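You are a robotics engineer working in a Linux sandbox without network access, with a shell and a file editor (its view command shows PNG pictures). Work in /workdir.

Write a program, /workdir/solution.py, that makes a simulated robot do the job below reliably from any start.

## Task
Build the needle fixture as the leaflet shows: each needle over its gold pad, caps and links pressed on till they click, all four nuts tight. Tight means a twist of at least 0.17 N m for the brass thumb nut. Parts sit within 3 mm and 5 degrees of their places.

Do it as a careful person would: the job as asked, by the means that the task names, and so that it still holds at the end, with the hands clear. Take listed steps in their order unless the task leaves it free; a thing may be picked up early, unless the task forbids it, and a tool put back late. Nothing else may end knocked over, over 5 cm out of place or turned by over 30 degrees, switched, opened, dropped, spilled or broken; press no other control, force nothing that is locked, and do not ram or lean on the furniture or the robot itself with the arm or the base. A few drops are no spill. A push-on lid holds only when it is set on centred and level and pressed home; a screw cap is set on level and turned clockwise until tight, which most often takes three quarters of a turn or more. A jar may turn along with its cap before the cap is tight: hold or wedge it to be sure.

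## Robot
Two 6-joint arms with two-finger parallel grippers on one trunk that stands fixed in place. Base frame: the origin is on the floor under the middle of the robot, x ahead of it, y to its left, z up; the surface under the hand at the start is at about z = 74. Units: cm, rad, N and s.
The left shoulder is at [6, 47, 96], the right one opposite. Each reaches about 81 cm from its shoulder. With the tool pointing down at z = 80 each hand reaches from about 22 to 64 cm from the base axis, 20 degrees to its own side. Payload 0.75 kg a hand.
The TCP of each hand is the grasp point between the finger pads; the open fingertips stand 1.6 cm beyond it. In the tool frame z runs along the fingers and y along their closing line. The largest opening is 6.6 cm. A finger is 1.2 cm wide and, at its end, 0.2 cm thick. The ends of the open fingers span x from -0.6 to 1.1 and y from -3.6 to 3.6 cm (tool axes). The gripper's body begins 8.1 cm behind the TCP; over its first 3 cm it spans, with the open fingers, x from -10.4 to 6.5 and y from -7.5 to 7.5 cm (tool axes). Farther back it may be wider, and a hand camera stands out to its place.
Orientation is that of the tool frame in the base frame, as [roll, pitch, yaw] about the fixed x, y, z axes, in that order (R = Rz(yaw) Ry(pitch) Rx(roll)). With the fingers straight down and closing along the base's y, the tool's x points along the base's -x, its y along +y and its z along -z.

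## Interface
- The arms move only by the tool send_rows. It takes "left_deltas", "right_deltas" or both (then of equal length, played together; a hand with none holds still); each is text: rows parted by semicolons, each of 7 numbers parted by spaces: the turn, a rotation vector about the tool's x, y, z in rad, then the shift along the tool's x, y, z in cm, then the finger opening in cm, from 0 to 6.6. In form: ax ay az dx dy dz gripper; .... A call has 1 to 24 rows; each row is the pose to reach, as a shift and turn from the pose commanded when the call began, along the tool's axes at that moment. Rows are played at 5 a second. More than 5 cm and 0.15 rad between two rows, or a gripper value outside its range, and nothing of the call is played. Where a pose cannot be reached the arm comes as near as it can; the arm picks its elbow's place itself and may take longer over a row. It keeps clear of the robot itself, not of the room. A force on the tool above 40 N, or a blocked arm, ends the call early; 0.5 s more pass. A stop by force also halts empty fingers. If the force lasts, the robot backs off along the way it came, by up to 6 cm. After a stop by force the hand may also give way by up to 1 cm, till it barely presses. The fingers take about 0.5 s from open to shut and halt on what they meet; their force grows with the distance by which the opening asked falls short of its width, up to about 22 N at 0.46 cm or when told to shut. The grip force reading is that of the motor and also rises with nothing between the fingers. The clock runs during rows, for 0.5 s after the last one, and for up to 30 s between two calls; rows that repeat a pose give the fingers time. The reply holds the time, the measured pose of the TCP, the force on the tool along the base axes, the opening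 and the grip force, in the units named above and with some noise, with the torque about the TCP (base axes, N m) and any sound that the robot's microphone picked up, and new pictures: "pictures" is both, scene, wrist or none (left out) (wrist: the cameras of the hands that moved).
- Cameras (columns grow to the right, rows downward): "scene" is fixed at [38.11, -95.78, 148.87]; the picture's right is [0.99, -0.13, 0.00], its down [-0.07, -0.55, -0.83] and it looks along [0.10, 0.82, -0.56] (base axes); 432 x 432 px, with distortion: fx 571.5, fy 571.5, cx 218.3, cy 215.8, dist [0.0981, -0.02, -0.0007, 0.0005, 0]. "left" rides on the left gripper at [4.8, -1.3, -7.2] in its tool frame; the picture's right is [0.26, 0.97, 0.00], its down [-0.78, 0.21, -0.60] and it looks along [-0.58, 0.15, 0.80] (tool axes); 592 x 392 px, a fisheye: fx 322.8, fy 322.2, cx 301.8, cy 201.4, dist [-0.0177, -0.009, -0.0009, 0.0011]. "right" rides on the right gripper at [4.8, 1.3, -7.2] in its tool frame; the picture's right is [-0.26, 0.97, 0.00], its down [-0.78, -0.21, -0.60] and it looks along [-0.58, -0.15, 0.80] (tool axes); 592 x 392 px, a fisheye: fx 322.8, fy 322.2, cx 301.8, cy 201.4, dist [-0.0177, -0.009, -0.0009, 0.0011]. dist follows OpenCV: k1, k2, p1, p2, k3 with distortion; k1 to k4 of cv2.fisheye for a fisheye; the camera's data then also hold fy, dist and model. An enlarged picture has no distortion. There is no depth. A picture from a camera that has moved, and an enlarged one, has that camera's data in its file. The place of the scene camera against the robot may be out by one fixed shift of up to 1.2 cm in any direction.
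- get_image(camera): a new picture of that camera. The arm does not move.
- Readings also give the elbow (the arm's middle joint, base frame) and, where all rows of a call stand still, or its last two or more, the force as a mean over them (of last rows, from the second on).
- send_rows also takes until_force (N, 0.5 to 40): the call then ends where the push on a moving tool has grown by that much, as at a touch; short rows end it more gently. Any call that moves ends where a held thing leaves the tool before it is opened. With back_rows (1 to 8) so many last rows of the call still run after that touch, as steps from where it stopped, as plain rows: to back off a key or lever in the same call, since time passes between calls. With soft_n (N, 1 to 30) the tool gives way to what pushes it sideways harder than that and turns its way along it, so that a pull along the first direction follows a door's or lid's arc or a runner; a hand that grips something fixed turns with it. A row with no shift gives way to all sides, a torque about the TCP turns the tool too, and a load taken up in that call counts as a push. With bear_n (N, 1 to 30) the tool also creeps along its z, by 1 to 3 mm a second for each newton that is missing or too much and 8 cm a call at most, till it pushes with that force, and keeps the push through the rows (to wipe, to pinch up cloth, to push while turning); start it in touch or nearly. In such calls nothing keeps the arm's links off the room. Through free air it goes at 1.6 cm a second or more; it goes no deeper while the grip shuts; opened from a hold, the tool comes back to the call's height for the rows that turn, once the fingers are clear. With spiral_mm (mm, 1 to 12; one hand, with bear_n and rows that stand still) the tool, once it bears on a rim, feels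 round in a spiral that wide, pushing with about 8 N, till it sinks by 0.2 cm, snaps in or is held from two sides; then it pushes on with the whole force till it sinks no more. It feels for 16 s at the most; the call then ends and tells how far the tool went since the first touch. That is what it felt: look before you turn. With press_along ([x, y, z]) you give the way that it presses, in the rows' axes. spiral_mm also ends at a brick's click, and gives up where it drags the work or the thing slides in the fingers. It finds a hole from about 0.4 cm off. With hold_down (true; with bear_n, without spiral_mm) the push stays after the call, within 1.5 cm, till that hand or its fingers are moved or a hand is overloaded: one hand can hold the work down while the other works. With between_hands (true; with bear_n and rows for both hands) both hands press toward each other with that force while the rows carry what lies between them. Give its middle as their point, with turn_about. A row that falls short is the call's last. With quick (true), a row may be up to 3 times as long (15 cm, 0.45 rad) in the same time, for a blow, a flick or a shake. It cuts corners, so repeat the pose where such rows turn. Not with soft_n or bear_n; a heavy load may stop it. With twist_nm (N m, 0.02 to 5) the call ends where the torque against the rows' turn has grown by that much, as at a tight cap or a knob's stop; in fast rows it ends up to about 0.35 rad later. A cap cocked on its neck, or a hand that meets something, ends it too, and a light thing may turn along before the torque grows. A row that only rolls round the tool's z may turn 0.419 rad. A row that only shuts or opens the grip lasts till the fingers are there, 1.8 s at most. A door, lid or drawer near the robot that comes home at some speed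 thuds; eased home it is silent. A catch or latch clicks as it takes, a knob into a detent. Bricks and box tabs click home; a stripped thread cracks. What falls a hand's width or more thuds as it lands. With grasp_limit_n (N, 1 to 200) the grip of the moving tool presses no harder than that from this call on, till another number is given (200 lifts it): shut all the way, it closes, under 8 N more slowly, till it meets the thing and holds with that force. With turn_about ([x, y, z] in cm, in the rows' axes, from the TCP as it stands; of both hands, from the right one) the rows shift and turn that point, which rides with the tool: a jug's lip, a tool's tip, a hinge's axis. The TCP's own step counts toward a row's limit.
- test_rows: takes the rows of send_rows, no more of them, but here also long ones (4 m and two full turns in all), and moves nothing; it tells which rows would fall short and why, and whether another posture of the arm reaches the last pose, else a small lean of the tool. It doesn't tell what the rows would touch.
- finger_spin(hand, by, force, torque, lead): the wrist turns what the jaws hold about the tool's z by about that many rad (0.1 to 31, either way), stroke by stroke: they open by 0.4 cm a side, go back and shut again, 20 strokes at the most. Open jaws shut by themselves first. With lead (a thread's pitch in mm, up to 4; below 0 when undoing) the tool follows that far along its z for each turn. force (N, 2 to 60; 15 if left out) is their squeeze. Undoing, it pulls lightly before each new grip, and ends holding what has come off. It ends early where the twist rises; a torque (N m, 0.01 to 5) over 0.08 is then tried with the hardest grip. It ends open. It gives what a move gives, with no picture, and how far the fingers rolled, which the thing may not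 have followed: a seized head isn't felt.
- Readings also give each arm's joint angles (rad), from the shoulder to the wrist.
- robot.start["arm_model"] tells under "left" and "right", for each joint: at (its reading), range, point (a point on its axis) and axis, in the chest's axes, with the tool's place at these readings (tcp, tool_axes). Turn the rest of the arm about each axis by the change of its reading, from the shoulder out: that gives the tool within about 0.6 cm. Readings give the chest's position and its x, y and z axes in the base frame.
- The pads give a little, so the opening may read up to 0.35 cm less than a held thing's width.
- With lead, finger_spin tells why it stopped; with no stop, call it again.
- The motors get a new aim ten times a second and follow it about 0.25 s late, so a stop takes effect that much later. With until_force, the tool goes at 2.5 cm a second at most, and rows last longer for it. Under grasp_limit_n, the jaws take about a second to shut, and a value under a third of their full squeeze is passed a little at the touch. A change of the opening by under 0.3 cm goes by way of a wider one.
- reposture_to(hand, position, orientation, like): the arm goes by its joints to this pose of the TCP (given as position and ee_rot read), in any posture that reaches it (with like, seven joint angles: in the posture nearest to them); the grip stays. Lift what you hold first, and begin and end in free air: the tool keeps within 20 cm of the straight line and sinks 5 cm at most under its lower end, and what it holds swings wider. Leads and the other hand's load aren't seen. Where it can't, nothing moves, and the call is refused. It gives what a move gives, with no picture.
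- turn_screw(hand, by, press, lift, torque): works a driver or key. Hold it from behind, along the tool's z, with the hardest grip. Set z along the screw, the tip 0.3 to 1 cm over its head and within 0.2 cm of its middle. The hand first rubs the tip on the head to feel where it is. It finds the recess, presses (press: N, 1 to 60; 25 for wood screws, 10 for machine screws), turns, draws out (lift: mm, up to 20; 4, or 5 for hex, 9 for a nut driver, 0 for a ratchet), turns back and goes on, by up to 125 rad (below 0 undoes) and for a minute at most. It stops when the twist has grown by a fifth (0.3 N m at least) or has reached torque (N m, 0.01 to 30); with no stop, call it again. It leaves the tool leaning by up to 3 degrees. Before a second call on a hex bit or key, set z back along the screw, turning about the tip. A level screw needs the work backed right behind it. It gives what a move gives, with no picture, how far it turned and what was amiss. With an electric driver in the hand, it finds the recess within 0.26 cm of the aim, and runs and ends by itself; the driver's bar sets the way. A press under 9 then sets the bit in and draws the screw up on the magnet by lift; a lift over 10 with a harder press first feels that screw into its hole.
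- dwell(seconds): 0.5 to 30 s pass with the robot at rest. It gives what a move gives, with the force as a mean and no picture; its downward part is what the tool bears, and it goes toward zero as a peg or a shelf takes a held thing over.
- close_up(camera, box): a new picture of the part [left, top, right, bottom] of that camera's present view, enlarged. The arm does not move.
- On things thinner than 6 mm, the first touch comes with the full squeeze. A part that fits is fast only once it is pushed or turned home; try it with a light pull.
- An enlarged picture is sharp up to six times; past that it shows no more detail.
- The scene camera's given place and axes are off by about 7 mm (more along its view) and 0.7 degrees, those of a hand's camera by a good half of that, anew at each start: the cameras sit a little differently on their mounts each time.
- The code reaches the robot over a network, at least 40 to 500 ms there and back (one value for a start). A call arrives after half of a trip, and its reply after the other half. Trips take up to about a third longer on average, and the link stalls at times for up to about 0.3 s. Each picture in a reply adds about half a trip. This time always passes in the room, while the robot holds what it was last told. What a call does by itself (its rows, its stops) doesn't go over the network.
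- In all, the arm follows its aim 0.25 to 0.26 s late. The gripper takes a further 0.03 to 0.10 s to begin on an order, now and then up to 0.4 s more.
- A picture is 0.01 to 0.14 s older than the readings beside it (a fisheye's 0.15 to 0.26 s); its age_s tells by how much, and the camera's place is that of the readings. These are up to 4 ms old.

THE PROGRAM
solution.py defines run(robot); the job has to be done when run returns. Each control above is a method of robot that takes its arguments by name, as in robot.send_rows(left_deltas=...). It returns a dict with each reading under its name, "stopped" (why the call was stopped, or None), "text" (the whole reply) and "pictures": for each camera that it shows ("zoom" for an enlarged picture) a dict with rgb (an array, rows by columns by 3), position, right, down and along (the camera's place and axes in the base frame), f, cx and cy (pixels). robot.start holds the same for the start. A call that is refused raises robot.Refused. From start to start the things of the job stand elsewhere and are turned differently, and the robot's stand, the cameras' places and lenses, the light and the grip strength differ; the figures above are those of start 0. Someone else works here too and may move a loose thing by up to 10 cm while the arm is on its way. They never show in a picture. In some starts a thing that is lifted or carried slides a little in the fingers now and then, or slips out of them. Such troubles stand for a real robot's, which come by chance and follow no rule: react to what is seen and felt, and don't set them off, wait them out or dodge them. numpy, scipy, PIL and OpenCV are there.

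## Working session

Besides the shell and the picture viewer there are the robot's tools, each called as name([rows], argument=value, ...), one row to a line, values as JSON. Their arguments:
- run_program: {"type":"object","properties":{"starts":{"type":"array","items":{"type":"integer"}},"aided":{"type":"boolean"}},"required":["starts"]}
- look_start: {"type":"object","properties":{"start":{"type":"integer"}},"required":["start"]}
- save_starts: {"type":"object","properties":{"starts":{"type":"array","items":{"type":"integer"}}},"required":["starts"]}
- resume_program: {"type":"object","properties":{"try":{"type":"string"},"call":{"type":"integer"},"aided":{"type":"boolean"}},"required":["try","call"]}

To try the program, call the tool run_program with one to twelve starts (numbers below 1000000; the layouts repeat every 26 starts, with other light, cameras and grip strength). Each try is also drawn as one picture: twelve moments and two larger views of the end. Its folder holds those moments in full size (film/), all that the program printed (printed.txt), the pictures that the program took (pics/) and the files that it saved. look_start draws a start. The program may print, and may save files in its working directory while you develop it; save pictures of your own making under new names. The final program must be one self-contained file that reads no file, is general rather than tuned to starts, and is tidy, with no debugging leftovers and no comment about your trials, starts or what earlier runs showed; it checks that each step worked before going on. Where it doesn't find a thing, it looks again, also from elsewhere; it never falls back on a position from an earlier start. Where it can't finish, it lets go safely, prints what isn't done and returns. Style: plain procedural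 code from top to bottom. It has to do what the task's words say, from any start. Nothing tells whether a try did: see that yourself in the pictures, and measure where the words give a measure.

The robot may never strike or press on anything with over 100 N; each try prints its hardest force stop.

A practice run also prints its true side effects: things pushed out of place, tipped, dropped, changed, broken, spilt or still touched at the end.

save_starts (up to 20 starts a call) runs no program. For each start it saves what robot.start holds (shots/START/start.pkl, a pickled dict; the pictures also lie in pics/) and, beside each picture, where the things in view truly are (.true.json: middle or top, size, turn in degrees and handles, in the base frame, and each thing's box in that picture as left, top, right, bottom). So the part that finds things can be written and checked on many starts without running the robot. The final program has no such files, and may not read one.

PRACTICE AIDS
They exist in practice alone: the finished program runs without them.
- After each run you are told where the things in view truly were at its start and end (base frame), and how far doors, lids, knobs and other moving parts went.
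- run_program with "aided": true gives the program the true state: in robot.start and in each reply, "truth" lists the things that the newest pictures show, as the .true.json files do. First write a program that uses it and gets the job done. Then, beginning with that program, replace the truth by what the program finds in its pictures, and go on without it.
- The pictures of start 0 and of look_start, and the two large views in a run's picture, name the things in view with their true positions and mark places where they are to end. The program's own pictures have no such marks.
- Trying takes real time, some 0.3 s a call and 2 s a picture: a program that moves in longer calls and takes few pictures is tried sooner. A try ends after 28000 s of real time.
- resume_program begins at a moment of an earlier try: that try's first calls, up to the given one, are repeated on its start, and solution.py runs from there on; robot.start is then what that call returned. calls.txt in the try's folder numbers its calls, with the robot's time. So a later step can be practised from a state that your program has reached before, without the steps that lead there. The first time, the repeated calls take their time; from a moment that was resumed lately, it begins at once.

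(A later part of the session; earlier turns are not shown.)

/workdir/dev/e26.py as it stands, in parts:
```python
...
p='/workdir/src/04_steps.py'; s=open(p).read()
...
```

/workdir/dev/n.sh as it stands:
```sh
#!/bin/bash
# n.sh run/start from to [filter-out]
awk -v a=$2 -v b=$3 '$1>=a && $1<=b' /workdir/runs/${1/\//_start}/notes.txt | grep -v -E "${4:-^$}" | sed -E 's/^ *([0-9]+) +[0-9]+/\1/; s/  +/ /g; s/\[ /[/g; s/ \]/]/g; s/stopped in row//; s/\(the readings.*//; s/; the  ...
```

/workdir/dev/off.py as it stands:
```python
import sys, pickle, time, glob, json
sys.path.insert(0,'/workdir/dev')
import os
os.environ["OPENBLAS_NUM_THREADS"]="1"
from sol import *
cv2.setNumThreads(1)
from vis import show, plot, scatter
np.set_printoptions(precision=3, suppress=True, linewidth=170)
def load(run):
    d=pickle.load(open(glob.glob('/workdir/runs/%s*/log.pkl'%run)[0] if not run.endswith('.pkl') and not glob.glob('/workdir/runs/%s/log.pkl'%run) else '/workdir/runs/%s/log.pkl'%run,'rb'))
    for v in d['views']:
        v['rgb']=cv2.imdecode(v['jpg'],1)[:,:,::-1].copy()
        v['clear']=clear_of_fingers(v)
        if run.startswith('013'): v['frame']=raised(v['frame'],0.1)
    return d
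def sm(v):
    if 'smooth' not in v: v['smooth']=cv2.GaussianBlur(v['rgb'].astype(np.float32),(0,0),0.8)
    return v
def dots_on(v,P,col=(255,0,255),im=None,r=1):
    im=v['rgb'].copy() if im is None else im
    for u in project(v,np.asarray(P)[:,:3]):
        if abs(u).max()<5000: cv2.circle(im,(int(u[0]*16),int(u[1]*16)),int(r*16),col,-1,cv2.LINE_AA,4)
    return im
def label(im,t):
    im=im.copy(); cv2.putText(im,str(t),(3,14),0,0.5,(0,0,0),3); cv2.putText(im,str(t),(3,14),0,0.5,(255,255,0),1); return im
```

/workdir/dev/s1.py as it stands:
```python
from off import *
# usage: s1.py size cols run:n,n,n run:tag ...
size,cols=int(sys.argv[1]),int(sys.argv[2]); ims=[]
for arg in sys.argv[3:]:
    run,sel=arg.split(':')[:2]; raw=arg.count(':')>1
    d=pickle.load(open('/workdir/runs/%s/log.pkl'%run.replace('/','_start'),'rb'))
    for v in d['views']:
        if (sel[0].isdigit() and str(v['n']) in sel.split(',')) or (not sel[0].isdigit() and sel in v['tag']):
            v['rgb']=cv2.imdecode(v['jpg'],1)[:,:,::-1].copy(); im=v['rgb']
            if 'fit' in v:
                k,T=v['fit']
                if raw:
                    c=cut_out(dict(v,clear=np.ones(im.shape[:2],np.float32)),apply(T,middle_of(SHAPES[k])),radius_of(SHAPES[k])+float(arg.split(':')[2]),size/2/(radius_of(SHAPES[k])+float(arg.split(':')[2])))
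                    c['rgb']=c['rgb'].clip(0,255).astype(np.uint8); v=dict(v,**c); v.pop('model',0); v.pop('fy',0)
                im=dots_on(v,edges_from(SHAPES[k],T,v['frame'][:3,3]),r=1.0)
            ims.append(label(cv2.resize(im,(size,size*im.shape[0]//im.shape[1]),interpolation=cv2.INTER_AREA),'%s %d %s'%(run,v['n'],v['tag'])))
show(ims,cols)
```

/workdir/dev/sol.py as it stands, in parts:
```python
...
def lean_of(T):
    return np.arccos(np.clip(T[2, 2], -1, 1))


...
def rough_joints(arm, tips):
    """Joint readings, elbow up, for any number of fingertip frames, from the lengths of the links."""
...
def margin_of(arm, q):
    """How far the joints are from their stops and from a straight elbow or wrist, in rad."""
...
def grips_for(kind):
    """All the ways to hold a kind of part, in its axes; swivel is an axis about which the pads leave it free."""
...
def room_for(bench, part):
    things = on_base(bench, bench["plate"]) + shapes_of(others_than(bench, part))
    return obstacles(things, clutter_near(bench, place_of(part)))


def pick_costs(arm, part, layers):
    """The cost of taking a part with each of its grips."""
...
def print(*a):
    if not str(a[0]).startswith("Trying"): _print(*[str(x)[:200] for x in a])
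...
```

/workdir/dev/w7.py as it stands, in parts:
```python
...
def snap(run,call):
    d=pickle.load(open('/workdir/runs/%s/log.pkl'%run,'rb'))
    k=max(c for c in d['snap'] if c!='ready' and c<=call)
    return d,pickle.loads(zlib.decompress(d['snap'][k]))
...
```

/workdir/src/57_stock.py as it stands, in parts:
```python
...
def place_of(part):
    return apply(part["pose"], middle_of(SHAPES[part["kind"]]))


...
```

View /workdir/pics/m.png

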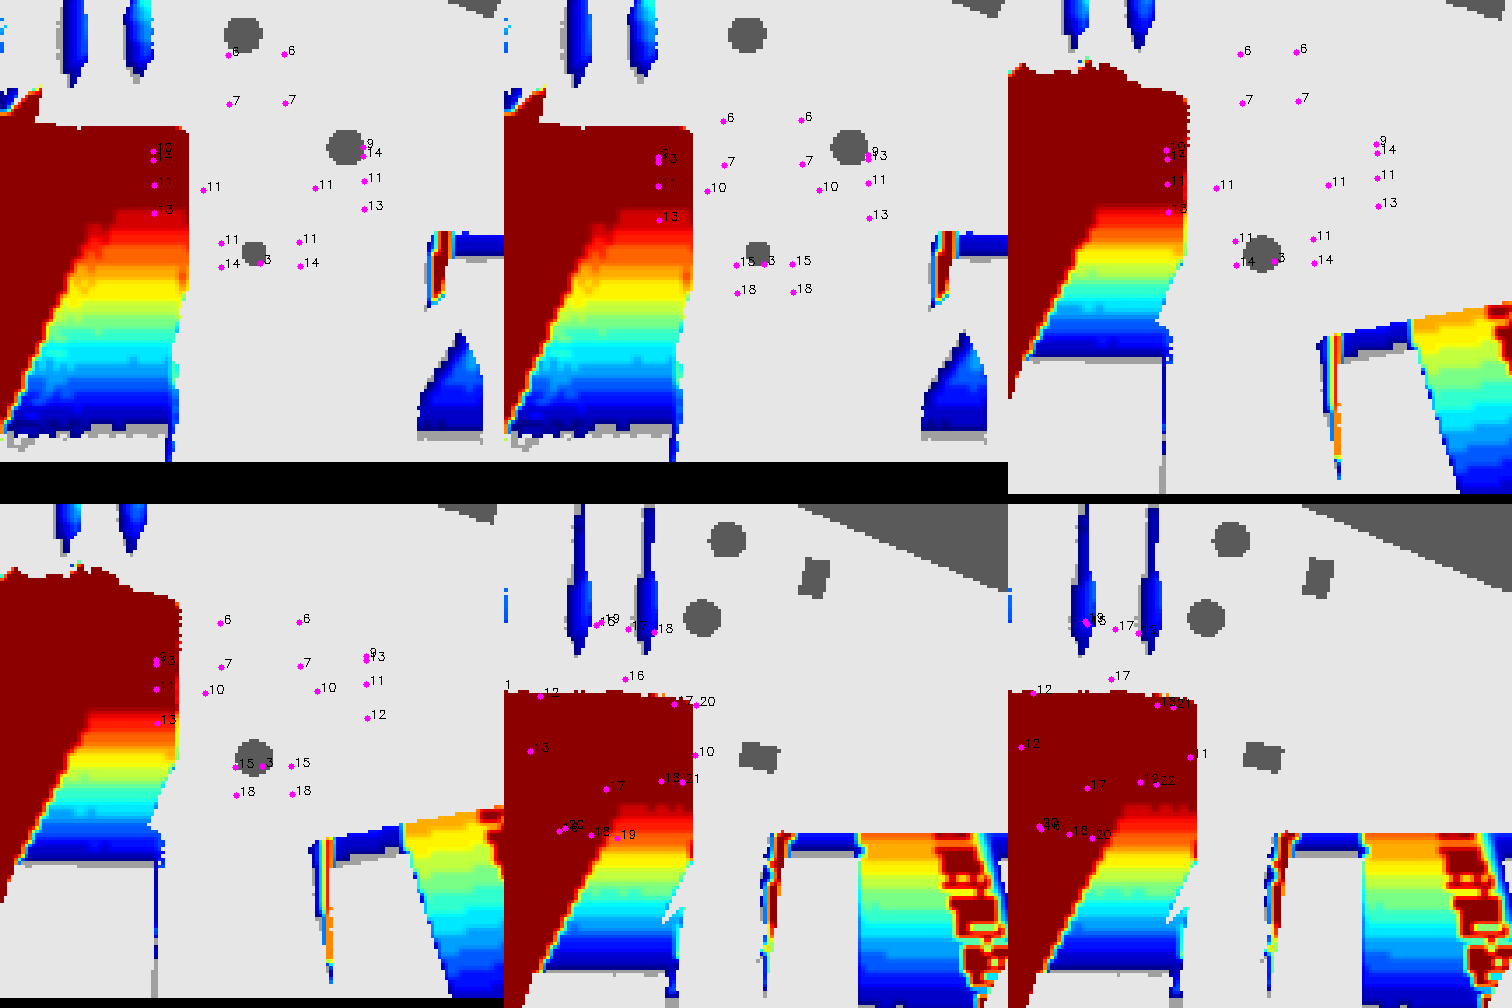

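View /workdir/runs/022_start2/film/10_1249s.png

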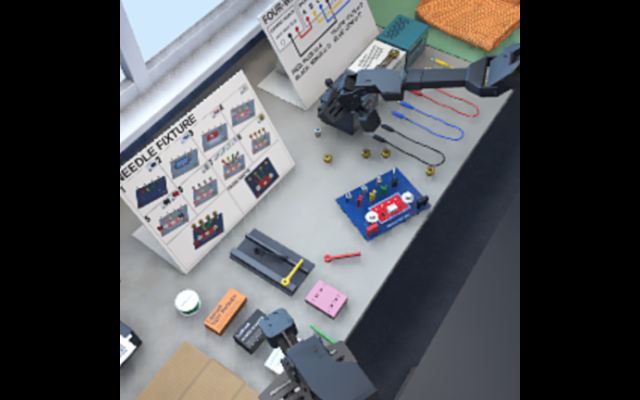

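```bash
cd /workdir/dev; cat > w8.py <<'E'
from w7 import *
for run,call,kind in (('022_start2',440,'pillar'),('022_start7',896,'nut'),('022_start8',577,'pillar'),('022_start8',609,'pillar')):
    d,bench=snap(run,call)
    ps=[p for p in bench['parts'] if p['kind']==kind]
    part=max(ps,key=lambda p:place_of(p)[0]*(1 if call!=609 else -1)); part.pop('failed',0)
    print(run,place_of(part),np.degrees(lean_of(part['pose'])).round(),np.degrees(np.arctan2(part['pose'][1,2],part['pose'][0,2])).round())
    layers=room_for(bench,part); free=layers.copy(); free[...,3]=-1
    g=grips_for(kind)
    for arm in bench['arms']:
        c=pick_costs(arm,part,layers); c0=pick_costs(arm,part,free)
        tips=part['pose']@g['approach']
        o=np.argsort(np.where(np.isfinite(c),c0+8*(c-c0),1e9))[:5]
        for i in list(o)+list(np.argsort(c)[:2]):
            if np.isfinite(c[i]): print('  ',arm['side'],'cost %.1f clutter %.1f'%(c[i],c[i]-c0[i]),'lean %.0f'%np.degrees(np.pi-lean_of(tips[i])),'dir %.0f'%np.degrees(np.arctan2(tips[i][1,2],tips[i][0,2])),'x',tips[i][:3,0].round(1),'margin %.2f'%margin_of(arm,rough_joints(arm,tips[i])),g['cost'][i])
E
python3 w8.py; cd ..;  W=150 dev/n.sh 022/8 430 640 "blotch|dots|direct|relay cost" | sed -n '1,110p' | cut -c1-130
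```

```text
022_start2 [ 72.973 -28.687  75.212] 0.0 28.0
   right cost 9.2 clutter 1.9 lean 43 dir -15 x [-0.7  0.2 -0.7] margin 0.05 5.0
   right cost 9.2 clutter 2.0 lean 43 dir -15 x [ 0.7 -0.2  0.7] margin 0.06 5.0
   right cost 10.0 clutter 1.9 lean 43 dir -15 x [-0.7  0.2 -0.7] margin 0.05 5.8
   right cost 10.0 clutter 2.0 lean 43 dir -15 x [ 0.7 -0.2  0.7] margin 0.06 5.8
   right cost 17.5 clutter 0.9 lean 52 dir -15 x [-0.6  0.2 -0.8] margin 0.10 14.0
   right cost 9.2 clutter 2.0 lean 43 dir -15 x [ 0.7 -0.2  0.7] margin 0.06 5.0
   right cost 9.2 clutter 1.9 lean 43 dir -15 x [-0.7  0.2 -0.7] margin 0.05 5.0
022_start7 [ 70.747 -24.719  74.909] 0.0 91.0
   right cost 9.1 clutter 2.0 lean 43 dir -15 x [-0.7  0.2 -0.7] margin 0.06 5.0
   right cost 9.1 clutter 2.0 lean 43 dir -15 x [ 0.7 -0.2  0.7] margin 0.08 5.0
   right cost 9.9 clutter 2.0 lean 43 dir -15 x [-0.7  0.2 -0.7] margin 0.06 5.8
   right cost 9.9 clutter 2.0 lean 43 dir -15 x [ 0.7 -0.2  0.7] margin 0.08 5.8
   right cost 17.6 clutter 1.1 lean 52 dir -15 x [-0.6  0.2 -0.8] margin 0.10 14.0
   right cost 9.1 clutter 2.7 lean 34 dir -0 x [0.8 0.  0.6] margin 0.12 5.0
   right cost 9.1 clutter 2.0 lean 43 dir -15 x [ 0.7 -0.2  0.7] margin 0.08 5.0
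022_start8 [ 63.939 -24.692  74.81 ] 90.0 -102.0
   right cost 7.6 clutter 1.2 lean 16 dir 4 x [-0.2 -1.  -0.1] margin 0.18 5.0
   right cost 7.9 clutter 1.1 lean 16 dir -29 x [ 0.2  1.  -0.1] margin 0.11 5.0
   right cost 8.1 clutter 1.2 lean 16 dir 4 x [-0.2 -1.  -0.1] margin 0.18 5.8
   right cost 8.5 clutter 1.2 lean 16 dir -29 x [ 0.2  1.  -0.1] margin 0.11 5.8
   right cost 8.5 clutter 1.4 lean 16 dir -29 x [-0.2 -1.   0.1] margin 0.08 5.0
   right cost 7.6 clutter 1.2 lean 16 dir 4 x [-0.2 -1.  -0.1] margin 0.18 5.0
   right cost 7.9 clutter 1.1 lean 16 dir -29 x [ 0.2  1.  -0.1] margin 0.11 5.0
022_start8 [ 51.155 -20.702  74.806] 90.0 -13.0
   right cost 5.0 clutter 0.0 lean 4 dir 167 x [-1.   0.2  0.1] margin 0.30 5.0
   right cost 5.0 clutter 0.0 lean 4 dir 167 x [ 1.  -0.2 -0.1] margin 0.32 5.0
   right cost 5.0 clutter 0.0 lean 5 dir -13 x [ 1.  -0.2  0.1] margin 0.39 5.0
   right cost 5.0 clutter 0.0 lean 5 dir -13 x [-1.   0.2 -0.1] margin 0.38 5.0
   right cost 5.1 clutter 0.0 lean 13 dir 167 x [ 1.  -0.2 -0.2] margin 0.22 5.0
   right cost 5.0 clutter 0.0 lean 4 dir 167 x [-1.   0.2  0.1] margin 0.30 5.0
   right cost 5.0 clutter 0.0 lean 4 dir 167 x [ 1.  -0.2 -0.1] margin 0.32 5.0
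430 check #95 0.70 [0.07 0.1 0.] [-0. 0. -0.] truth [5.27 2.45 1.2] [5.25 7.3 1.2]
430 FITTED pillar True
430 take pillar right [52.8 -22.9 75.2] lean 0 x 0.0 w 1.58 span 1.58 cost 0.0
432 seen #96 0.79 [0.07 0.01 -0.] [0. -0. -0.]
435 at grip [-0.01 0.06 -0.05]
436 shut 1.51 of 1.58
438 TROUBLE  8 (right hand): the held thing left the tool
439 search pillar 2
449 inspect pillar 0.53 -> 0.59 [54.5 -15.4 74.8] lean 90
449 take pillar right [64.6 -16.9 75.2] lean 26 x 0.0 w 1.58 span 1.58 cost 0.0
452 seen #101 0.85 [0.13 0.02 -0.] [0. -0. 0.]
455 at grip [0.13 0.1 -0.19]
456 shut 1.41 of 1.58
458 TROUBLE  24 (right hand): the held thing left the tool
459 search pillar 2
465 search pillar 4
477 inspect pillar 0.45 -> 0.58 [63.9 -24.7 74.8] lean 90
477 take pillar right [54.5 -15.4 74.8] lean 38 x 0.0 w 1.58 span 1.58 cost 5.0
479 seen #110 0.72 [0.02 -0.08 0.] [0. -0. 0.1]
482 at grip [-0.05 0.18 0.09]
483 shut 1.41 of 1.58
484 put pillar [52.8 -18.5 74.] lean 0 cost 2.8
487 in hand #111 [0.75 0.75 0.74 0.72] w 1.41 [0.15 0.06 0.14 -0. 0.1 0.]
488 down [-0.11 0.02 -0.19]
490 take pillar right [52.9 -18.5 75.2] lean 0 x 0.0 w 1.58 span 1.58 cost 0.0
493 seen #112 0.79 [-0.04 0.02 -0.] [0. -0. 0.]
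496 at grip [0.06 0.08 0.04]
497 shut 1.40 of 1.58
500 in hand #113 [0.65 0.65 0.67 0.68] w 1.40 [-0.02 -0.04 0.27 0. 2.7 0.]
502 settle [0.06 -0. 0.]
503 settle [0.02 -0.01 -0.01]
504 in hand #114 [0.71 0.66 0.67 0.62] w 1.40 [-0.03 -0.04 0.27 0. 2.7 0.]
504 off [-0.03 0.02 4.47]
505 sink to 3.40 [0.08 -0. 3.6] w 1.40 F [2. 2. 5.] Mz 0.03 
506 sink to 2.70 [0.06 -0.04 2.59] w 1.40 F [-3. -1. 1.] Mz 0.03 
507 sink to -0.05 [0.46 -0.17 0.82] w 1.39 F [-0. -2. 15.] Mz 0.10 
508 wiggled [0.46 -0.16 0.8] w 1.40 F [-5. -5. 6.] Mz 0.01 
511 settle [-0.06 0.01 0.04]
512 settle [-0.1 0.02 -0.03]
513 in hand #115 [0.08 0.45 0.14 0.28] w 1.40 [0.04 -0.1 -0.94 0. 2.7 0.]
513 off [-0.04 -0.01 5.7]
514 sink to 3.40 [0.08 0.06 3.57] w 1.40 F [-4. -3. 1.] Mz -0.03 
515 sink to 2.70 [0.28 0.17 3.54] w 1.41 F [-4. -4. 11.] Mz 0.01 
516 wiggled [0.35 0.18 3.47] w 1.41 F [5. 3. 8.] Mz -0.02 
519 settle [0.11 0.02 0.01]
520 settle [0.02 -0.04 0.04]
521 in hand #116 [0.45 0.53 0.58 0.5] w 1.41 [0.45 0.07 -1.66 0. 2.7 0.]
521 off [-0.37 0.41 5.12]
523 settle [-0.05 0.1 0.29]
524 settle [-0.1 -0.13 0.]
526 settle [-0.06 -0.07 -0.13]
527 settle [0.01 0.02 -0.1]
528 in hand #117 [0.66 0.61 0.6 0.63] w 1.41 [0.44 0.06 -1.66 0. 2.7 0.]
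528 off [-0.03 0.02 4.59]
529 sink to 3.40 [-0.04 0.1 3.35] w 1.41 F [3. 3. 0.] Mz 0.04 
530 sink to 2.70 [-0.07 0.06 2.56] w 1.41 F [-3. -3. 0.] Mz -0.02 
531 sink to -0.05 [-0.02 0.13 0.55] w 1.41 F [-1. -0. 10.] Mz 0.05 
532 wiggled [0.01 0.16 0.55] w 1.41 F [1. 2. 8.] Mz 0.00 
535 settle [0.01 0.04 0.09]
536 settle [0.01 0.05 -0.02]
537 in hand #118 [0.66 0.61 0.6 0.6] w 1.40 [0.44 0.03 -1.66 0. 2.7 0.]
537 off [-0.03 -0.07 4.47]
538 sink to 3.40 [-0.02 0.08 3.53] w 1.40 F [-6. -4. 1.] Mz 0.04 
539 sink to 2.70 [-0.12 -0.01 2.65] w 1.40 F [-4. -2. 0.] Mz 0.01 
540 sink to -0.05 [0.02 0.07 0.56] w 1.41 F [-3. -3. 13.] Mz 0.08 
541 wiggled [0.01 0.08 0.57] w 1.41 F [3. 2. 7.] Mz 0.06 
544 settle [0.11 0.04 0.12]
545 settle [-0.01 -0.03 0.23]
546 in hand #119 [0.67 0.56 0.55 0.62] w 1.40 [0.45 0.03 -1.66 0. 2.7 0.]
546 off [-0.02 0.06 4.22]
547 sink to 3.40 [0.32 0.28 4.12] w 1.41 F [-6. -4. 10.] Mz 0.01 
548 wiggled [0.31 0.25 4.1] w 1.41 F [1. 0. 2.] Mz -0.04 
549 TROUBLE the pillar won't go in
550 put pillar [50.5 -20.5 74.] lean 0 cost 2.7
553 in hand #120 [0.57 0.58 0.51 0.6] w 1.41 [0.41 0.09 -1.79 0. 5.5 0.]
554 down [-0.18 -0.08 -0.69]
556 take pillar right [50.7 -20.4 75.2] lean 0 x 0.0 w 1.58 span 1.58 cost 0.0
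560 seen #121 0.81 [-0.63 0.06 0.] [-0. -0. 0.]
563 at grip [-0.04 -0.07 0.06]
564 shut 1.45 of 1.58
565 TROUBLE  6 (right hand): the held thing left the tool
566 search pillar 2
577 inspect pillar 0.65 -> 0.58 [51.2 -20.7 74.8] lean 90
577 take pillar right [63.9 -24.7 74.8] lean 38 x 0.0 w 1.58 span 1.58 cost 5.0
580 seen #126 0.52 [0.18 -0.01 0.] [-0. 0. 0.2]
581 TROUBLE  3 (right hand): the force on the tool passed its limit at 40 N 
581 take pillar right [64.1 -24.7 74.8] lean 38 x 0.0 w 1.58 span 1.58 cost 5.0
585 seen #127 0.53 [0.02 -0.01 0.] [-0. 0. -0.]
586 TROUBLE  3 (right hand): the force on the tool passed its limit at 40 N 
586 take pillar right [64.1 -24.7 74.8] lean 47 x 0.0 w 1.58 span 1.58 cost 5.0
589 TROUBLE  7 (right hand): the force on the tool passed its limit at 40 N 
589 take pillar right [64.1 -24.7 74.8] lean 38 x 0.0 w 1.58 span 1.58 cost 5.0
593 seen #128 0.52 [-0.04 0.01 0.] [-0. 0. -0.]
594 TROUBLE  3 (right hand): the force on the tool passed its limit at 40 N 
594 take pillar right [64.1 -24.7 74.8] lean 47 x 0.0 w 1.58 span 1.58 cost 5.0
597 TROUBLE  7 (right hand): the force on the tool passed its limit at 40 N 
597 take pillar right [64.1 -24.7 74.8] lean 38 x 0.0 w 1.58 span 1.58 cost 5.0
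601 seen #129 0.33 [0.03 0.01 0.] [0. -0. -0.]
601 TROUBLE the pillar doesn't lie as it did
601 search pillar 2
609 inspect pillar 0.51 -> 0.58 [63.9 -24.7 74.8] lean 90
609 take pillar right [51.2 -20.7 74.8] lean 39 x 0.0 w 1.58 span 1.58 cost 5.0
612 seen #134 0.61 [0.04 -0.01 0.] [-0. -0. 0.2]
615 TROUBLE  6 (right hand): the force on the tool passed its limit at 41 N 
615 take pillar right [51.2 -20.7 74.8] lean 39 x 0.0 w 1.58 span 1.58 cost 5.0
619 seen #135 0.60 [0.02 -0.02 0.] [-0. -0. -0.]
622 TROUBLE  6 (right hand): the force on the tool passed its limit at 42 N 
622 take pillar right [51.2 -20.7 74.8] lean 39 x 0.0 w 1.58 span 1.58 cost 5.0
626 seen #136 0.59 [0.02 0.02 0.] [-0. -0. -0.]
629 TROUBLE  6 (right hand): the force on the tool passed its limit at 40 N /workdir/dev/w8.py:12: RuntimeWarning: invalid value encountered in subtract
  o=np.argsort(np.where(np.isfinite(c),c0+8*(c-c0),1e9))[:5]
```

```bash
cd /workdir/dev; python3 s1.py 330 5 022/8:110,113,114,115,116,117,118,119,120,121,126,127,129,134,135; grep -c "left the tool\|slipped out" ../runs/02[02]_*/notes.txt | tr '\n' ' '; grep -h "left the tool\|slipped out" ../runs/020_*/notes.txt | cut -c1-70
```

```text
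../runs/020_start0/notes.txt:2 ../runs/020_start1/notes.txt:14 ../runs/020_start12/notes.txt:0 ../runs/020_start13/notes.txt:2 ../runs/020_start3/notes.txt:2 ../runs/020_start4/notes.txt:1 ../runs/020_start5/notes.txt:8 ../runs/020_start9/notes.txt:3 ../runs/022_start10/notes.txt:0 ../runs/022_start11/notes.txt:1 ../runs/022_start14/notes.txt:0 ../runs/022_start17/notes.txt:0 ../runs/022_start2/notes.txt:0 ../runs/022_start6/notes.txt:1 ../runs/022_start7/notes.txt:1 ../runs/022_start8/notes.txt:3  807 2670     stroke slow 1 q5 1.61 z 0.39 w 0.00 F [ 2.  0. -1.] Mz 0
 873 3006     stroke slow 1 q5 2.58 z 0.13 w 0.00 F [-1. -1.  0.] Mz -
 246  843 TROUBLE stopped in row 24 (right hand): the held thing left 
 290  968 TROUBLE stopped in row 12 (right hand): the held thing left 
 309 1013 TROUBLE stopped in row 9 (right hand): the held thing left t
 328 1058 TROUBLE stopped in row 10 (right hand): the held thing left 
 341 1092 TROUBLE stopped in row 11 (right hand): the held thing left 
 354 1126 TROUBLE stopped in row 13 (right hand): the held thing left 
 786 2383     stroke slow 1 q5 1.57 z 0.73 w 0.00 F [-1. -2. -0.] Mz -
 804 2470     stroke slow 1 q5 2.67 z 0.48 w 0.01 F [-2. -3. -0.] Mz -
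 823 2554     stroke slow 1 q5 1.26 z 1.08 w 0.00 F [-8. -8. -0.] Mz -
 841 2614     stroke slow 1 q5 1.67 z 0.81 w 0.03 F [-2. -2.  0.] Mz -
 859 2670 TROUBLE stopped in row 8 (right hand): the held thing left t
1373 4767 TROUBLE stopped in row 5 (right hand): the held thing left t
1402 4844 TROUBLE stopped in row 6 (right hand): the held thing left t
1422 4888 TROUBLE stopped in row 5 (right hand): the held thing left t
  95  395 TROUBLE stopped in row 9 (left hand): the held thing left th
 519 1558 TROUBLE stopped in row 5 (left hand): the held thing left th
 546 1891 TROUBLE stopped in row 16 (left hand): the held thing left t
 690 2332 TROUBLE stopped in row 7 (left hand): the held thing left th
 226  768 TROUBLE stopped in row 17 (right hand): the held thing left 
 226  762 TROUBLE stopped in row 24 (right hand): the held thing left 
 240  803 TROUBLE stopped in row 6 (right hand): the held thing left t
 718 2231     stroke slow 1 q5 2.57 z 1.17 w 0.00 F [6. 5. 0.] Mz 0.00
 738 2342     stroke slow 1 q5 2.72 z 1.11 w 0.00 F [-3. -3. -1.] Mz 0
 814 2737     stroke slow 1 q5 2.32 z 0.48 w 0.00 F [2. 2. 0.] Mz -0.0
 833 2817     stroke slow 1 q5 1.47 z 0.35 w 0.01 F [-1. -1. -1.] Mz -
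 980 3566     stroke slow 1 q5 1.73 z 0.30 w 0.03 F [-1. -0. -1.] Mz 0
 999 3632     stroke slow 1 q5 1.42 z 0.23 w 0.00 F [1. 1. 0.] Mz 0.03
 227  766 TROUBLE stopped in row 8 (right hand): the held thing left t
 671 1963 TROUBLE stopped in row 20 (right hand): the held thing left 
 879 2807     stroke slow 1 q5 1.81 z 0.56 w 0.01 F [-3. -2.  0.] Mz 0
```

View /workdir/pics/m.png

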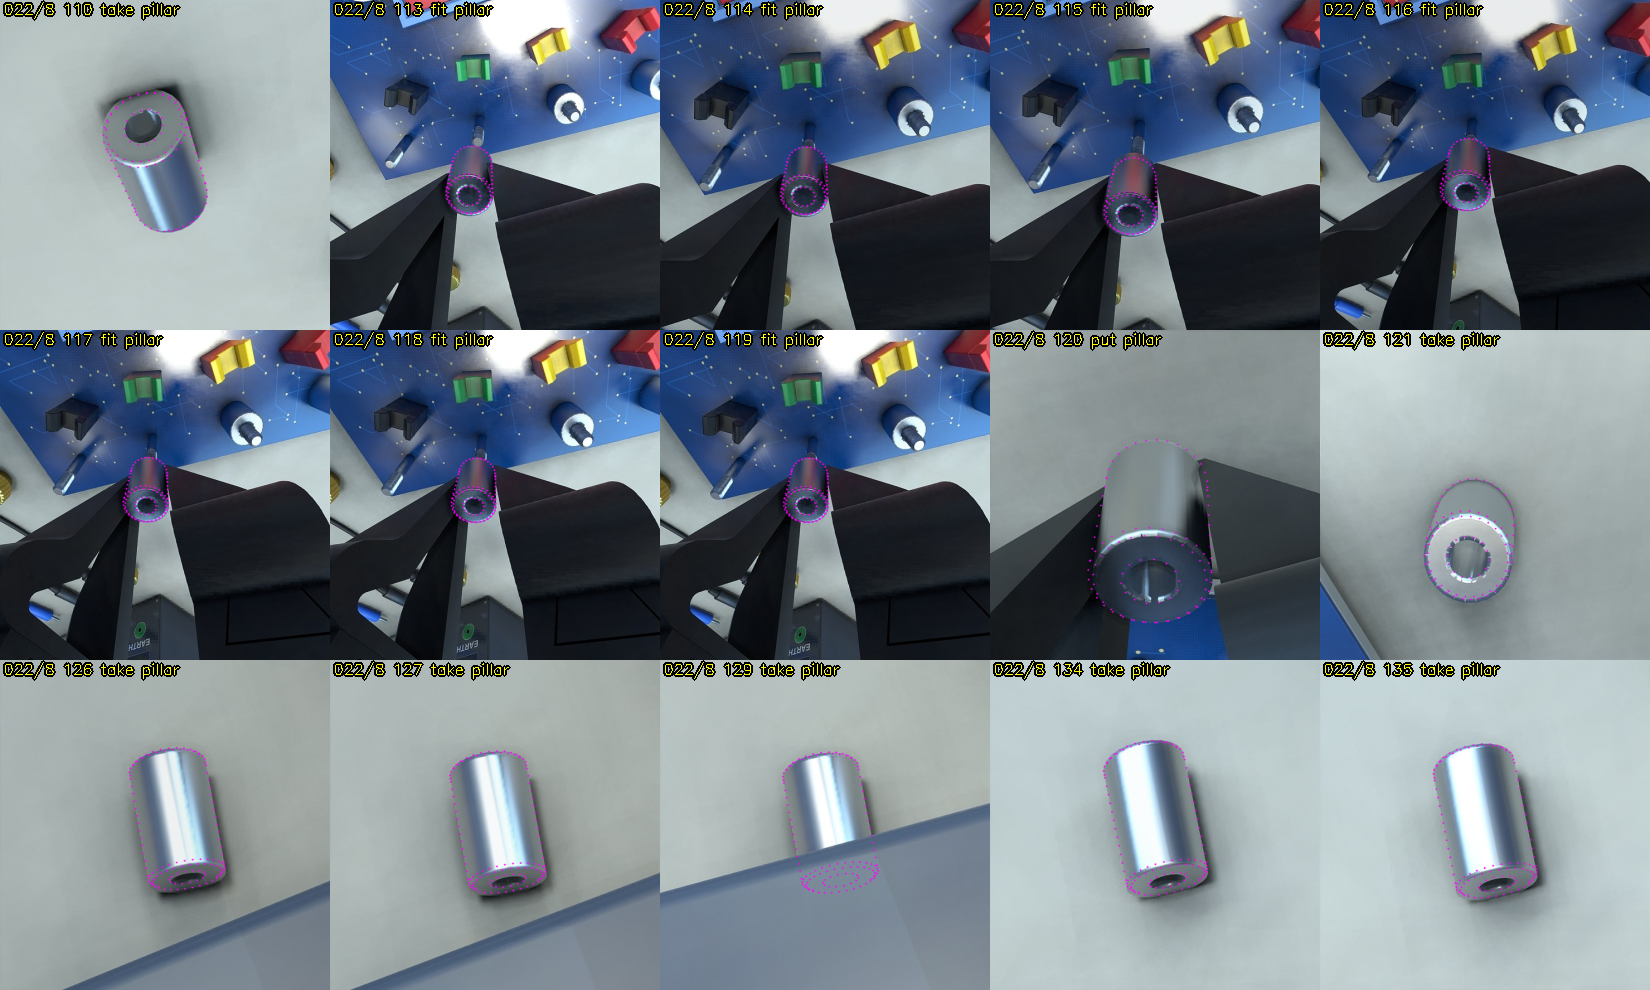

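```bash
cd /workdir; F='blotch|dots|direct|relay cost|settle'; W=130 dev/n.sh 022/10 160 182 "$F"; W=130 dev/n.sh 022/10 385 452 "$F" | grep -v wiggled| head -42; echo; W=130 dev/n.sh 022/17 372 452 "$F"| head -50
```

```text
160 shut 0.97 of 1.08
161 put black link [33.2 -27.5 74.] lean 0 cost 0.4
163 in hand #50 [0.68 0.73 0.71 0.68] w 0.96 [-0.09 -0.01 0.19 0. 0.3 0.]
164 down [-0.09 -0.14 0.]
166 drag plan 6.9 right 20 [42.1 -14.6] -14 ['pillar', 'nut', 'nut']
166 take nut right [39.9 -21.9 74.9] lean 0 x 0.0 w 2.38 span 2.38 cost 0.0
168 seen #51 0.82 [-0.01 0.04 -0.] [-0. 0. -0.]
171 at grip [0.07 -0.03 -0.05]
172 shut 0.00 of 2.38
174 TROUBLE the fingers didn't get hold of the nut
174 drag plan 6.9 right 20 [42.1 -14.6] -14 ['pillar', 'nut', 'nut']
174 take nut right [39.9 -21.9 74.9] lean 0 x 0.0 w 2.38 span 2.38 cost 0.0
177 seen #52 -0.39 [0. 0. 0.] [0. 0. 0.]
177 TROUBLE the nut doesn't lie as it did
177 search nut 2
181 drag plan 6.9 right 20 [42.1 -14.6] -14 ['pillar', 'nut', 'nut']
181 take nut right [35.3 -6.3 74.9] lean 0 x 0.0 w 2.38 span 2.38 cost 0.0
388 in hand #90 [0.73 0.68 0.68 0.7] w 1.44 [-0.01 -0. 0.01 0. 0.1 -0.]
388 off [-0.1 0.02 4.35]
389 sink to 3.40 [-0.03 -0.02 3.38] w 1.44 F [-7. -4. -0.] Mz 0.00 
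390 sink to 2.70 [-0.03 -0.01 2.62] w 1.44 F [-7. -5. 1.] Mz -0.01 
391 sink to -0.05 [-0.01 0. 0.01] w 1.44 F [-8. -5. 2.] Mz -0.05 
395 check #91 0.71 [0. 0.03 -0.] [0. -0. 0.] truth [5.25 -2.34 1.2] [5.19 7.31 1.2] [5.2 2.53 1.2]
395 FITTED pillar True
395 take pillar right [30.8 -19. 75.2] lean 0 x 0.0 w 1.58 span 1.58 cost 0.0
397 seen #92 0.81 [0. 0.08 0.] [-0. 0. -0.]
400 at grip [0.02 0.07 0.05]
401 shut 1.38 of 1.58
405 in hand #93 [0.66 0.64 0.63 0.68] w 1.37 [0.1 -0. 0.05 -0. 2.4 0.]
409 in hand #94 [0.54 0.54 0.53 0.46] w 1.37 [0.1 -0. 0.05 -0. 2.4 0.]
409 off [-0.02 0.07 4.42]
410 sink to 3.40 [-0.01 0.08 3.43] w 1.37 F [3. 2. 2.] Mz -0.07 
411 sink to 2.70 [-0.05 0.01 2.72] w 1.37 F [-6. -3. 0.] Mz -0.02 
412 sink to -0.05 [0.49 0. 1.04] w 1.37 F [-7. -5. 17.] Mz 0.03 
418 in hand #95 [0.12 0.54 0.08 0.39] w 1.37 [-0.02 -0.07 -1.03 -0. 2.4 0.]
418 off [-0. -0.17 5.54]
422 in hand #96 [0.62 0.59 0.58 0.68] w 1.37 [0.4 0. -1.55 0. 6. 0.]
422 off [-0.54 0.29 4.91]
426 in hand #97 [0.74 0.69 0.68 0.65] w 1.37 [0.4 0. -1.55 -0. 6. 0.]
426 off [-0.02 0.02 4.47]
427 sink to 3.40 [-0. 0.03 3.49] w 1.37 F [3. 2. 2.] Mz -0.08 
428 sink to 2.70 [-0.03 0. 2.73] w 1.37 F [-0. 0. 2.] Mz -0.04 
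429 sink to -0.05 [0.07 0.06 0.52] w 1.37 F [-6. -3. 11.] Mz -0.05 
435 in hand #98 [0.72 0.73 0.72 0.68] w 1.37 [0.45 0.03 -1.69 -0. 6. 0.]
435 off [-0.09 0.12 4.56]
436 sink to 3.40 [-0.08 0.02 3.46] w 1.37 F [-1. 0. 0.] Mz -0.08 
437 sink to 2.70 [-0.1 0.01 2.7] w 1.37 F [-2. -2. 2.] Mz -0.01 
438 sink to -0.05 [-0.05 0.07 0.65] w 1.37 F [-6. -3. 14.] Mz -0.04 
444 in hand #99 [0.78 0.73 0.72 0.72] w 1.37 [0.45 0.03 -1.69 0. 6. 0.]
444 off [-0.12 -0.04 4.34]
445 sink to 3.40 [-0.01 0.12 3.23] w 1.37 F [4. 3. 1.] Mz 0.00 
446 sink to 2.70 [-0.02 0.13 2.73] w 1.37 F [-4. -3. 2.] Mz 0.01 
447 sink to -0.05 [0.03 0.08 0.66] w 1.37 F [-12. -8. 12.] Mz -0.01 
449 TROUBLE the pillar won't go in
450 put pillar [44.2 -28.5 74.] lean 0 cost 0.8
452 in hand #100 [0.66 0.74 0.73 0.71] w 1.37 [0.47 -0. -1.91 -0. 6. 0.]

372 FITTED red link True
372 take black link right [39.3 -33.1 75.5] lean 0 x 0.0 w 1.08 span 1.08 cost 0.0
374 seen #110 0.71 [-0.15 -0.01 -0.] [-0. 0. -0.3]
377 at grip [0.08 -0.06 -0.03]
378 shut 0.99 of 1.08
381 in hand #111 [0.55 0.55 0.56 0.45] w 0.99 [-0.37 -0.12 1.19 0. 0.1 0.]
385 in hand #112 [0.59 0.5 0.47 0.37] w 0.99 [-0.37 -0.12 1.19 0. 0.1 0.]
385 off [0.05 0.1 1.61]
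386 sink to 0.55 [-0.11 -0.09 0.43] w 0.99 F [1. 1. -0.] Mz 0.03 
387 press 8 [-0.48 -0.27 -0.29] w 0.99 F [-2. 1. 2.] Mz 0.02 
388 press 14 [-0.68 -0.41 -1.11] w 0.99 F [-4. -2. 8.] Mz 0.03 
389 press 19 [-0.65 -0.4 -1.19] w 0.99 F [-8. -6. 28.] Mz 0.07 
390 press 23 [-0.69 -0.36 -1.28] w 0.99 F [-8. -5. 32.] Mz -0.04 
391 press 27 [-0.64 -0.35 -1.45] w 1.00 F [-8. -4. 32.] Mz 0.04 
392 press 31 [-0.57 -0.33 -1.88] w 0.99 F [-3. -2. 34.] Mz 0.00 
397 check #113 0.16 [-0.01 0.35 -0.] [0. 0. 0.3] truth 
399 check #114 -0.01 [-0.16 0.73 -0.33] [-0. 0. -21.9] truth 
399 TROUBLE the black link isn't in place
399 search black link 2
407 inspect black link 0.57 -> 0.71 [32.7 -26. 74.5] lean 90
407 take black link right [32.7 -26. 74.5] lean 47 x 0.0 w 2.98 span 2.98 cost 6.0
409 seen #119 0.83 [0.05 0.02 -0.] [-0. -0. -0.2]
412 at grip [-0.04 -0.16 0.94]
413 TROUBLE the fingers didn't get hold of the black link
413 take black link right [32.7 -26. 74.5] lean 38 x 0.0 w 2.98 span 2.98 cost 6.0
416 seen #120 0.75 [-0.06 0.03 -0.01] [0. -0. 0.1]
419 at grip [-0.09 0.06 0.17]
420 shut 2.89 of 2.98
421 put black link [33. -31.2 74.] lean 0 cost 2.6
424 in hand #121 [0.64 0.72 0.71 0.65] w 2.89 [-0.22 -0.12 1. -0. -0.3 0.]
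425 down [-0.14 0.01 0.11]
427 take black link right [33.1 -31.3 75.5] lean 0 x 0.0 w 1.08 span 1.08 cost 0.0
429 seen #122 0.75 [0.32 -0.24 -0.] [0. -0. -0.6]
432 at grip [0.04 0.04 0.08]
433 shut 1.01 of 1.08
436 in hand #123 [0.56 0.22 0.52 0.49] w 1.01 [0. 0.03 0.08 0. 0.2 0.]
440 in hand #124 [0.59 0.53 0.53 0.58] w 1.00 [0.02 0.02 0.08 0. 0.2 0.]
440 off [0.07 0.05 1.66]
441 sink to 0.55 [0.22 0.1 1.14] w 1.00 F [-3. -4. 14.] Mz 0.04 
446 in hand #125 [0.53 0.51 0.43 0.55] w 1.00 [-0.04 -0.02 0.32 0. -1.4 0.]
446 off [0.03 0.1 1.42]
447 sink to 0.55 [0.04 0.03 0.69] w 1.00 F [-4. -3. 2.] Mz -0.04 
448 press 8 [0.02 0.01 0.44] w 1.00 F [-2. -1. 6.] Mz 0.07 
449 press 14 [0.02 -0.01 0.27] w 1.00 F [2. 0. 14.] Mz 0.01 
450 heard: snap
450 press 19 [0.02 0.01 -0.12] w 1.00 F [4. 1. 14.] Mz 0.04 
```

```bash
cd /workdir; F='blotch|dots|direct|settle'; W=130 dev/n.sh 022/17 515 540 "$F"| head -20;  W=130 dev/n.sh 022/17 588 640 "$F"| head -24; echo; W=170 dev/n.sh 022/7 140 215 "$F"| head -40
```

```text
516 check #137 0.67 [-0.01 -0.04 -0.] [-0. -0. 0.] truth [5.21 2.44 1.2] [5.21 -2.37 1.2] [5.19 7.34 1.2]
516 FITTED pillar True
516 take pillar right [61.4 -11.7 75.2] lean 17 x 0.0 w 1.58 span 1.58 cost 0.0
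519 seen #138 0.92 [0.01 0.05 -0.] [-0. -0. 0.]
522 at grip [-0.01 0.09 -0.06]
523 shut 0.00 of 1.58
525 TROUBLE the fingers didn't get hold of the pillar
525 take pillar right [61.4 -11.7 75.2] lean 26 x 0.0 w 1.58 span 1.58 cost 0.0
528 seen #139 0.11 [0.64 -1.66 0.] [0. 0. 0.]
528 TROUBLE the pillar doesn't lie as it did
528 search pillar 2
532 take pillar right [55.7 -8.8 75.2] lean 9 x 0.0 w 1.58 span 1.58 cost 0.0
535 seen #142 0.86 [-0.02 -0.03 0.] [-0. 0. -0.]
538 at grip [-0.19 -0.17 0.33]
539 shut 1.48 of 1.58
588 sink to 0.30 [0.03 0.01 0.38] w 1.66 F [-13. -9. 2.] Mz -0.01 
589 sink to -0.05 [-0.01 -0.07 0.02] w 1.66 F [-11. -8. 1.] Mz -0.01 
593 check #151 0.85 [0.04 0.05 0.] [0. 0. -0.] truth [2.15 5.26 2.2]
593 FITTED red arm True
593 take yellow arm right [32.6 -23.7 74.5] lean 9 x 0.0 w 1.79 span 1.79 cost 0.0
595 seen #152 0.05 [-1.82 2.47 0.02] [-0.1 0.1 -18.1]
595 TROUBLE the yellow arm doesn't lie as it did
595 search yellow arm 2
603 inspect yellow arm 0.67 -> 0.74 [30.1 -22.7 74.6] lean 89
603 relay cost 17.7
603 take yellow arm right [30.1 -22.7 74.6] lean 4 x 0.0 w 0.89 span 0.89 cost 5.0
605 seen #157 0.68 [0.02 -0.02 0.03] [-0.2 -0.2 -0.]
608 at grip [-0.01 0.05 0.12]
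609 shut 0.89 of 0.89
610 put yellow arm [33.4 -21.1 74.6] lean 40 cost 12.6
612 in hand #158 [0.77 0.6 0.6 0.54] w 0.89 [0.07 -0.01 0.08 0. 0.1 -0.]
613 down [-0.23 -0.05 -0.04]
615 search yellow arm 2
623 inspect yellow arm 0.80 -> 0.84 [30.5 -21.3 74.4] lean 10
623 take yellow arm right [30.5 -21.3 74.4] lean 1 x 0.0 w 1.79 span 1.79 cost 0.0
625 seen #163 0.85 [-0.04 -0.04 0.01] [-0.2 -0. 0.1]
628 at grip [0.05 -0.04 0.09]
629 shut 1.55 of 1.79
632 in hand #164 [0.77 0.72 0.72 0.7] w 1.55 [0.04 -0.03 0.07 -0.1 0.3 -0.7]

143 in hand #49 [0.81 0.76 0.75 0.72] w 1.38 [0.07 0.01 0.1 0. 0. 0.]
143 off [0.09 -0.08 0.57]
147 in hand #50 [0.82 0.77 0.76 0.73] w 1.38 [0.06 0.01 0.1 0. 0. 0.]
147 off [0.08 -0.04 0.77]
148 sink to -0.20 [0.01 0.12 -0.06] w 1.38 F [5. 3. 3.] Mz 0.07 
149 wiggled [0.04 0.19 -0.03] w 1.38 F [4. 4. -0.] Mz 0.03 
154 check #51 0.91 [-0.08 0.04 -0.01] [-0. -0. 0.] truth [-2.9 0.1 1.8]
154 FITTED board True
154 drag plan 6.7 right 20 [41.9 -14.3] -16 ['pillar', 'nut', 'green arm']
154 relay cost inf
154 TROUBLE no way to move the green arm
154 search green arm 2
165 inspect green arm 0.60 -> 0.62 [47.3 3.2 74.6] lean 88
165 drag plan 6.7 right 20 [41.9 -14.3] -16 ['pillar', 'nut', 'green arm']
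165 relay cost inf
165 TROUBLE no way to move the green arm
165 search green arm 2
179 inspect green arm 0.60 -> 0.62 [47.3 3.2 74.6] lean 88
179 drag plan 6.7 right 20 [41.9 -14.3] -16 ['pillar', 'nut', 'green arm']
179 relay cost 90.3
179 take green arm left [47.3 3.2 74.6] lean 30 x 2.0 w 0.84 span 1.14 cost 17.8
181 seen #60 0.57 [-0.05 -0.01 -0.01] [0.2 0.1 0.1]
184 at grip [0.04 -0.02 0.08]
185 shut 0.86 of 0.84
186 put green arm [32. -8.4 74.9] lean 90 cost 69.1
189 in hand #61 [0.43 0.28 0.27 0.28] w 0.81 [0.07 0.04 0.25 0. 0.1 0.]
190 down [-0.05 0.03 -0.08]
192 search green arm 2
203 inspect green arm 0.60 -> 0.75 [33. -5.2 74.6] lean 88
203 drag plan 5.7 right 20 [41.9 -14.3] -16 ['pillar', 'nut']
203 relay cost 0.6
203 take nut right [45.1 -25. 74.9] lean 0 x 0.0 w 2.38 span 2.38 cost 0.0
205 seen #66 0.82 [0.01 0.05 -0.] [-0. 0. -0.]
208 at grip [-0.09 -0. -0.09]
209 shut 2.21 of 2.38
210 put nut [49.5 -29.8 74.] lean 0 cost 0.6
212 in hand #67 [0.76 0.75 0.74 0.7] w 2.21 [-0.18 -0.02 -0.1 0. 0. 0.]
213 down [-0.02 -0.07 0.05]
215 drag plan 4.7 right 20 [41.9 -14.3] -16 ['pillar']
215 relay cost 2.9
```

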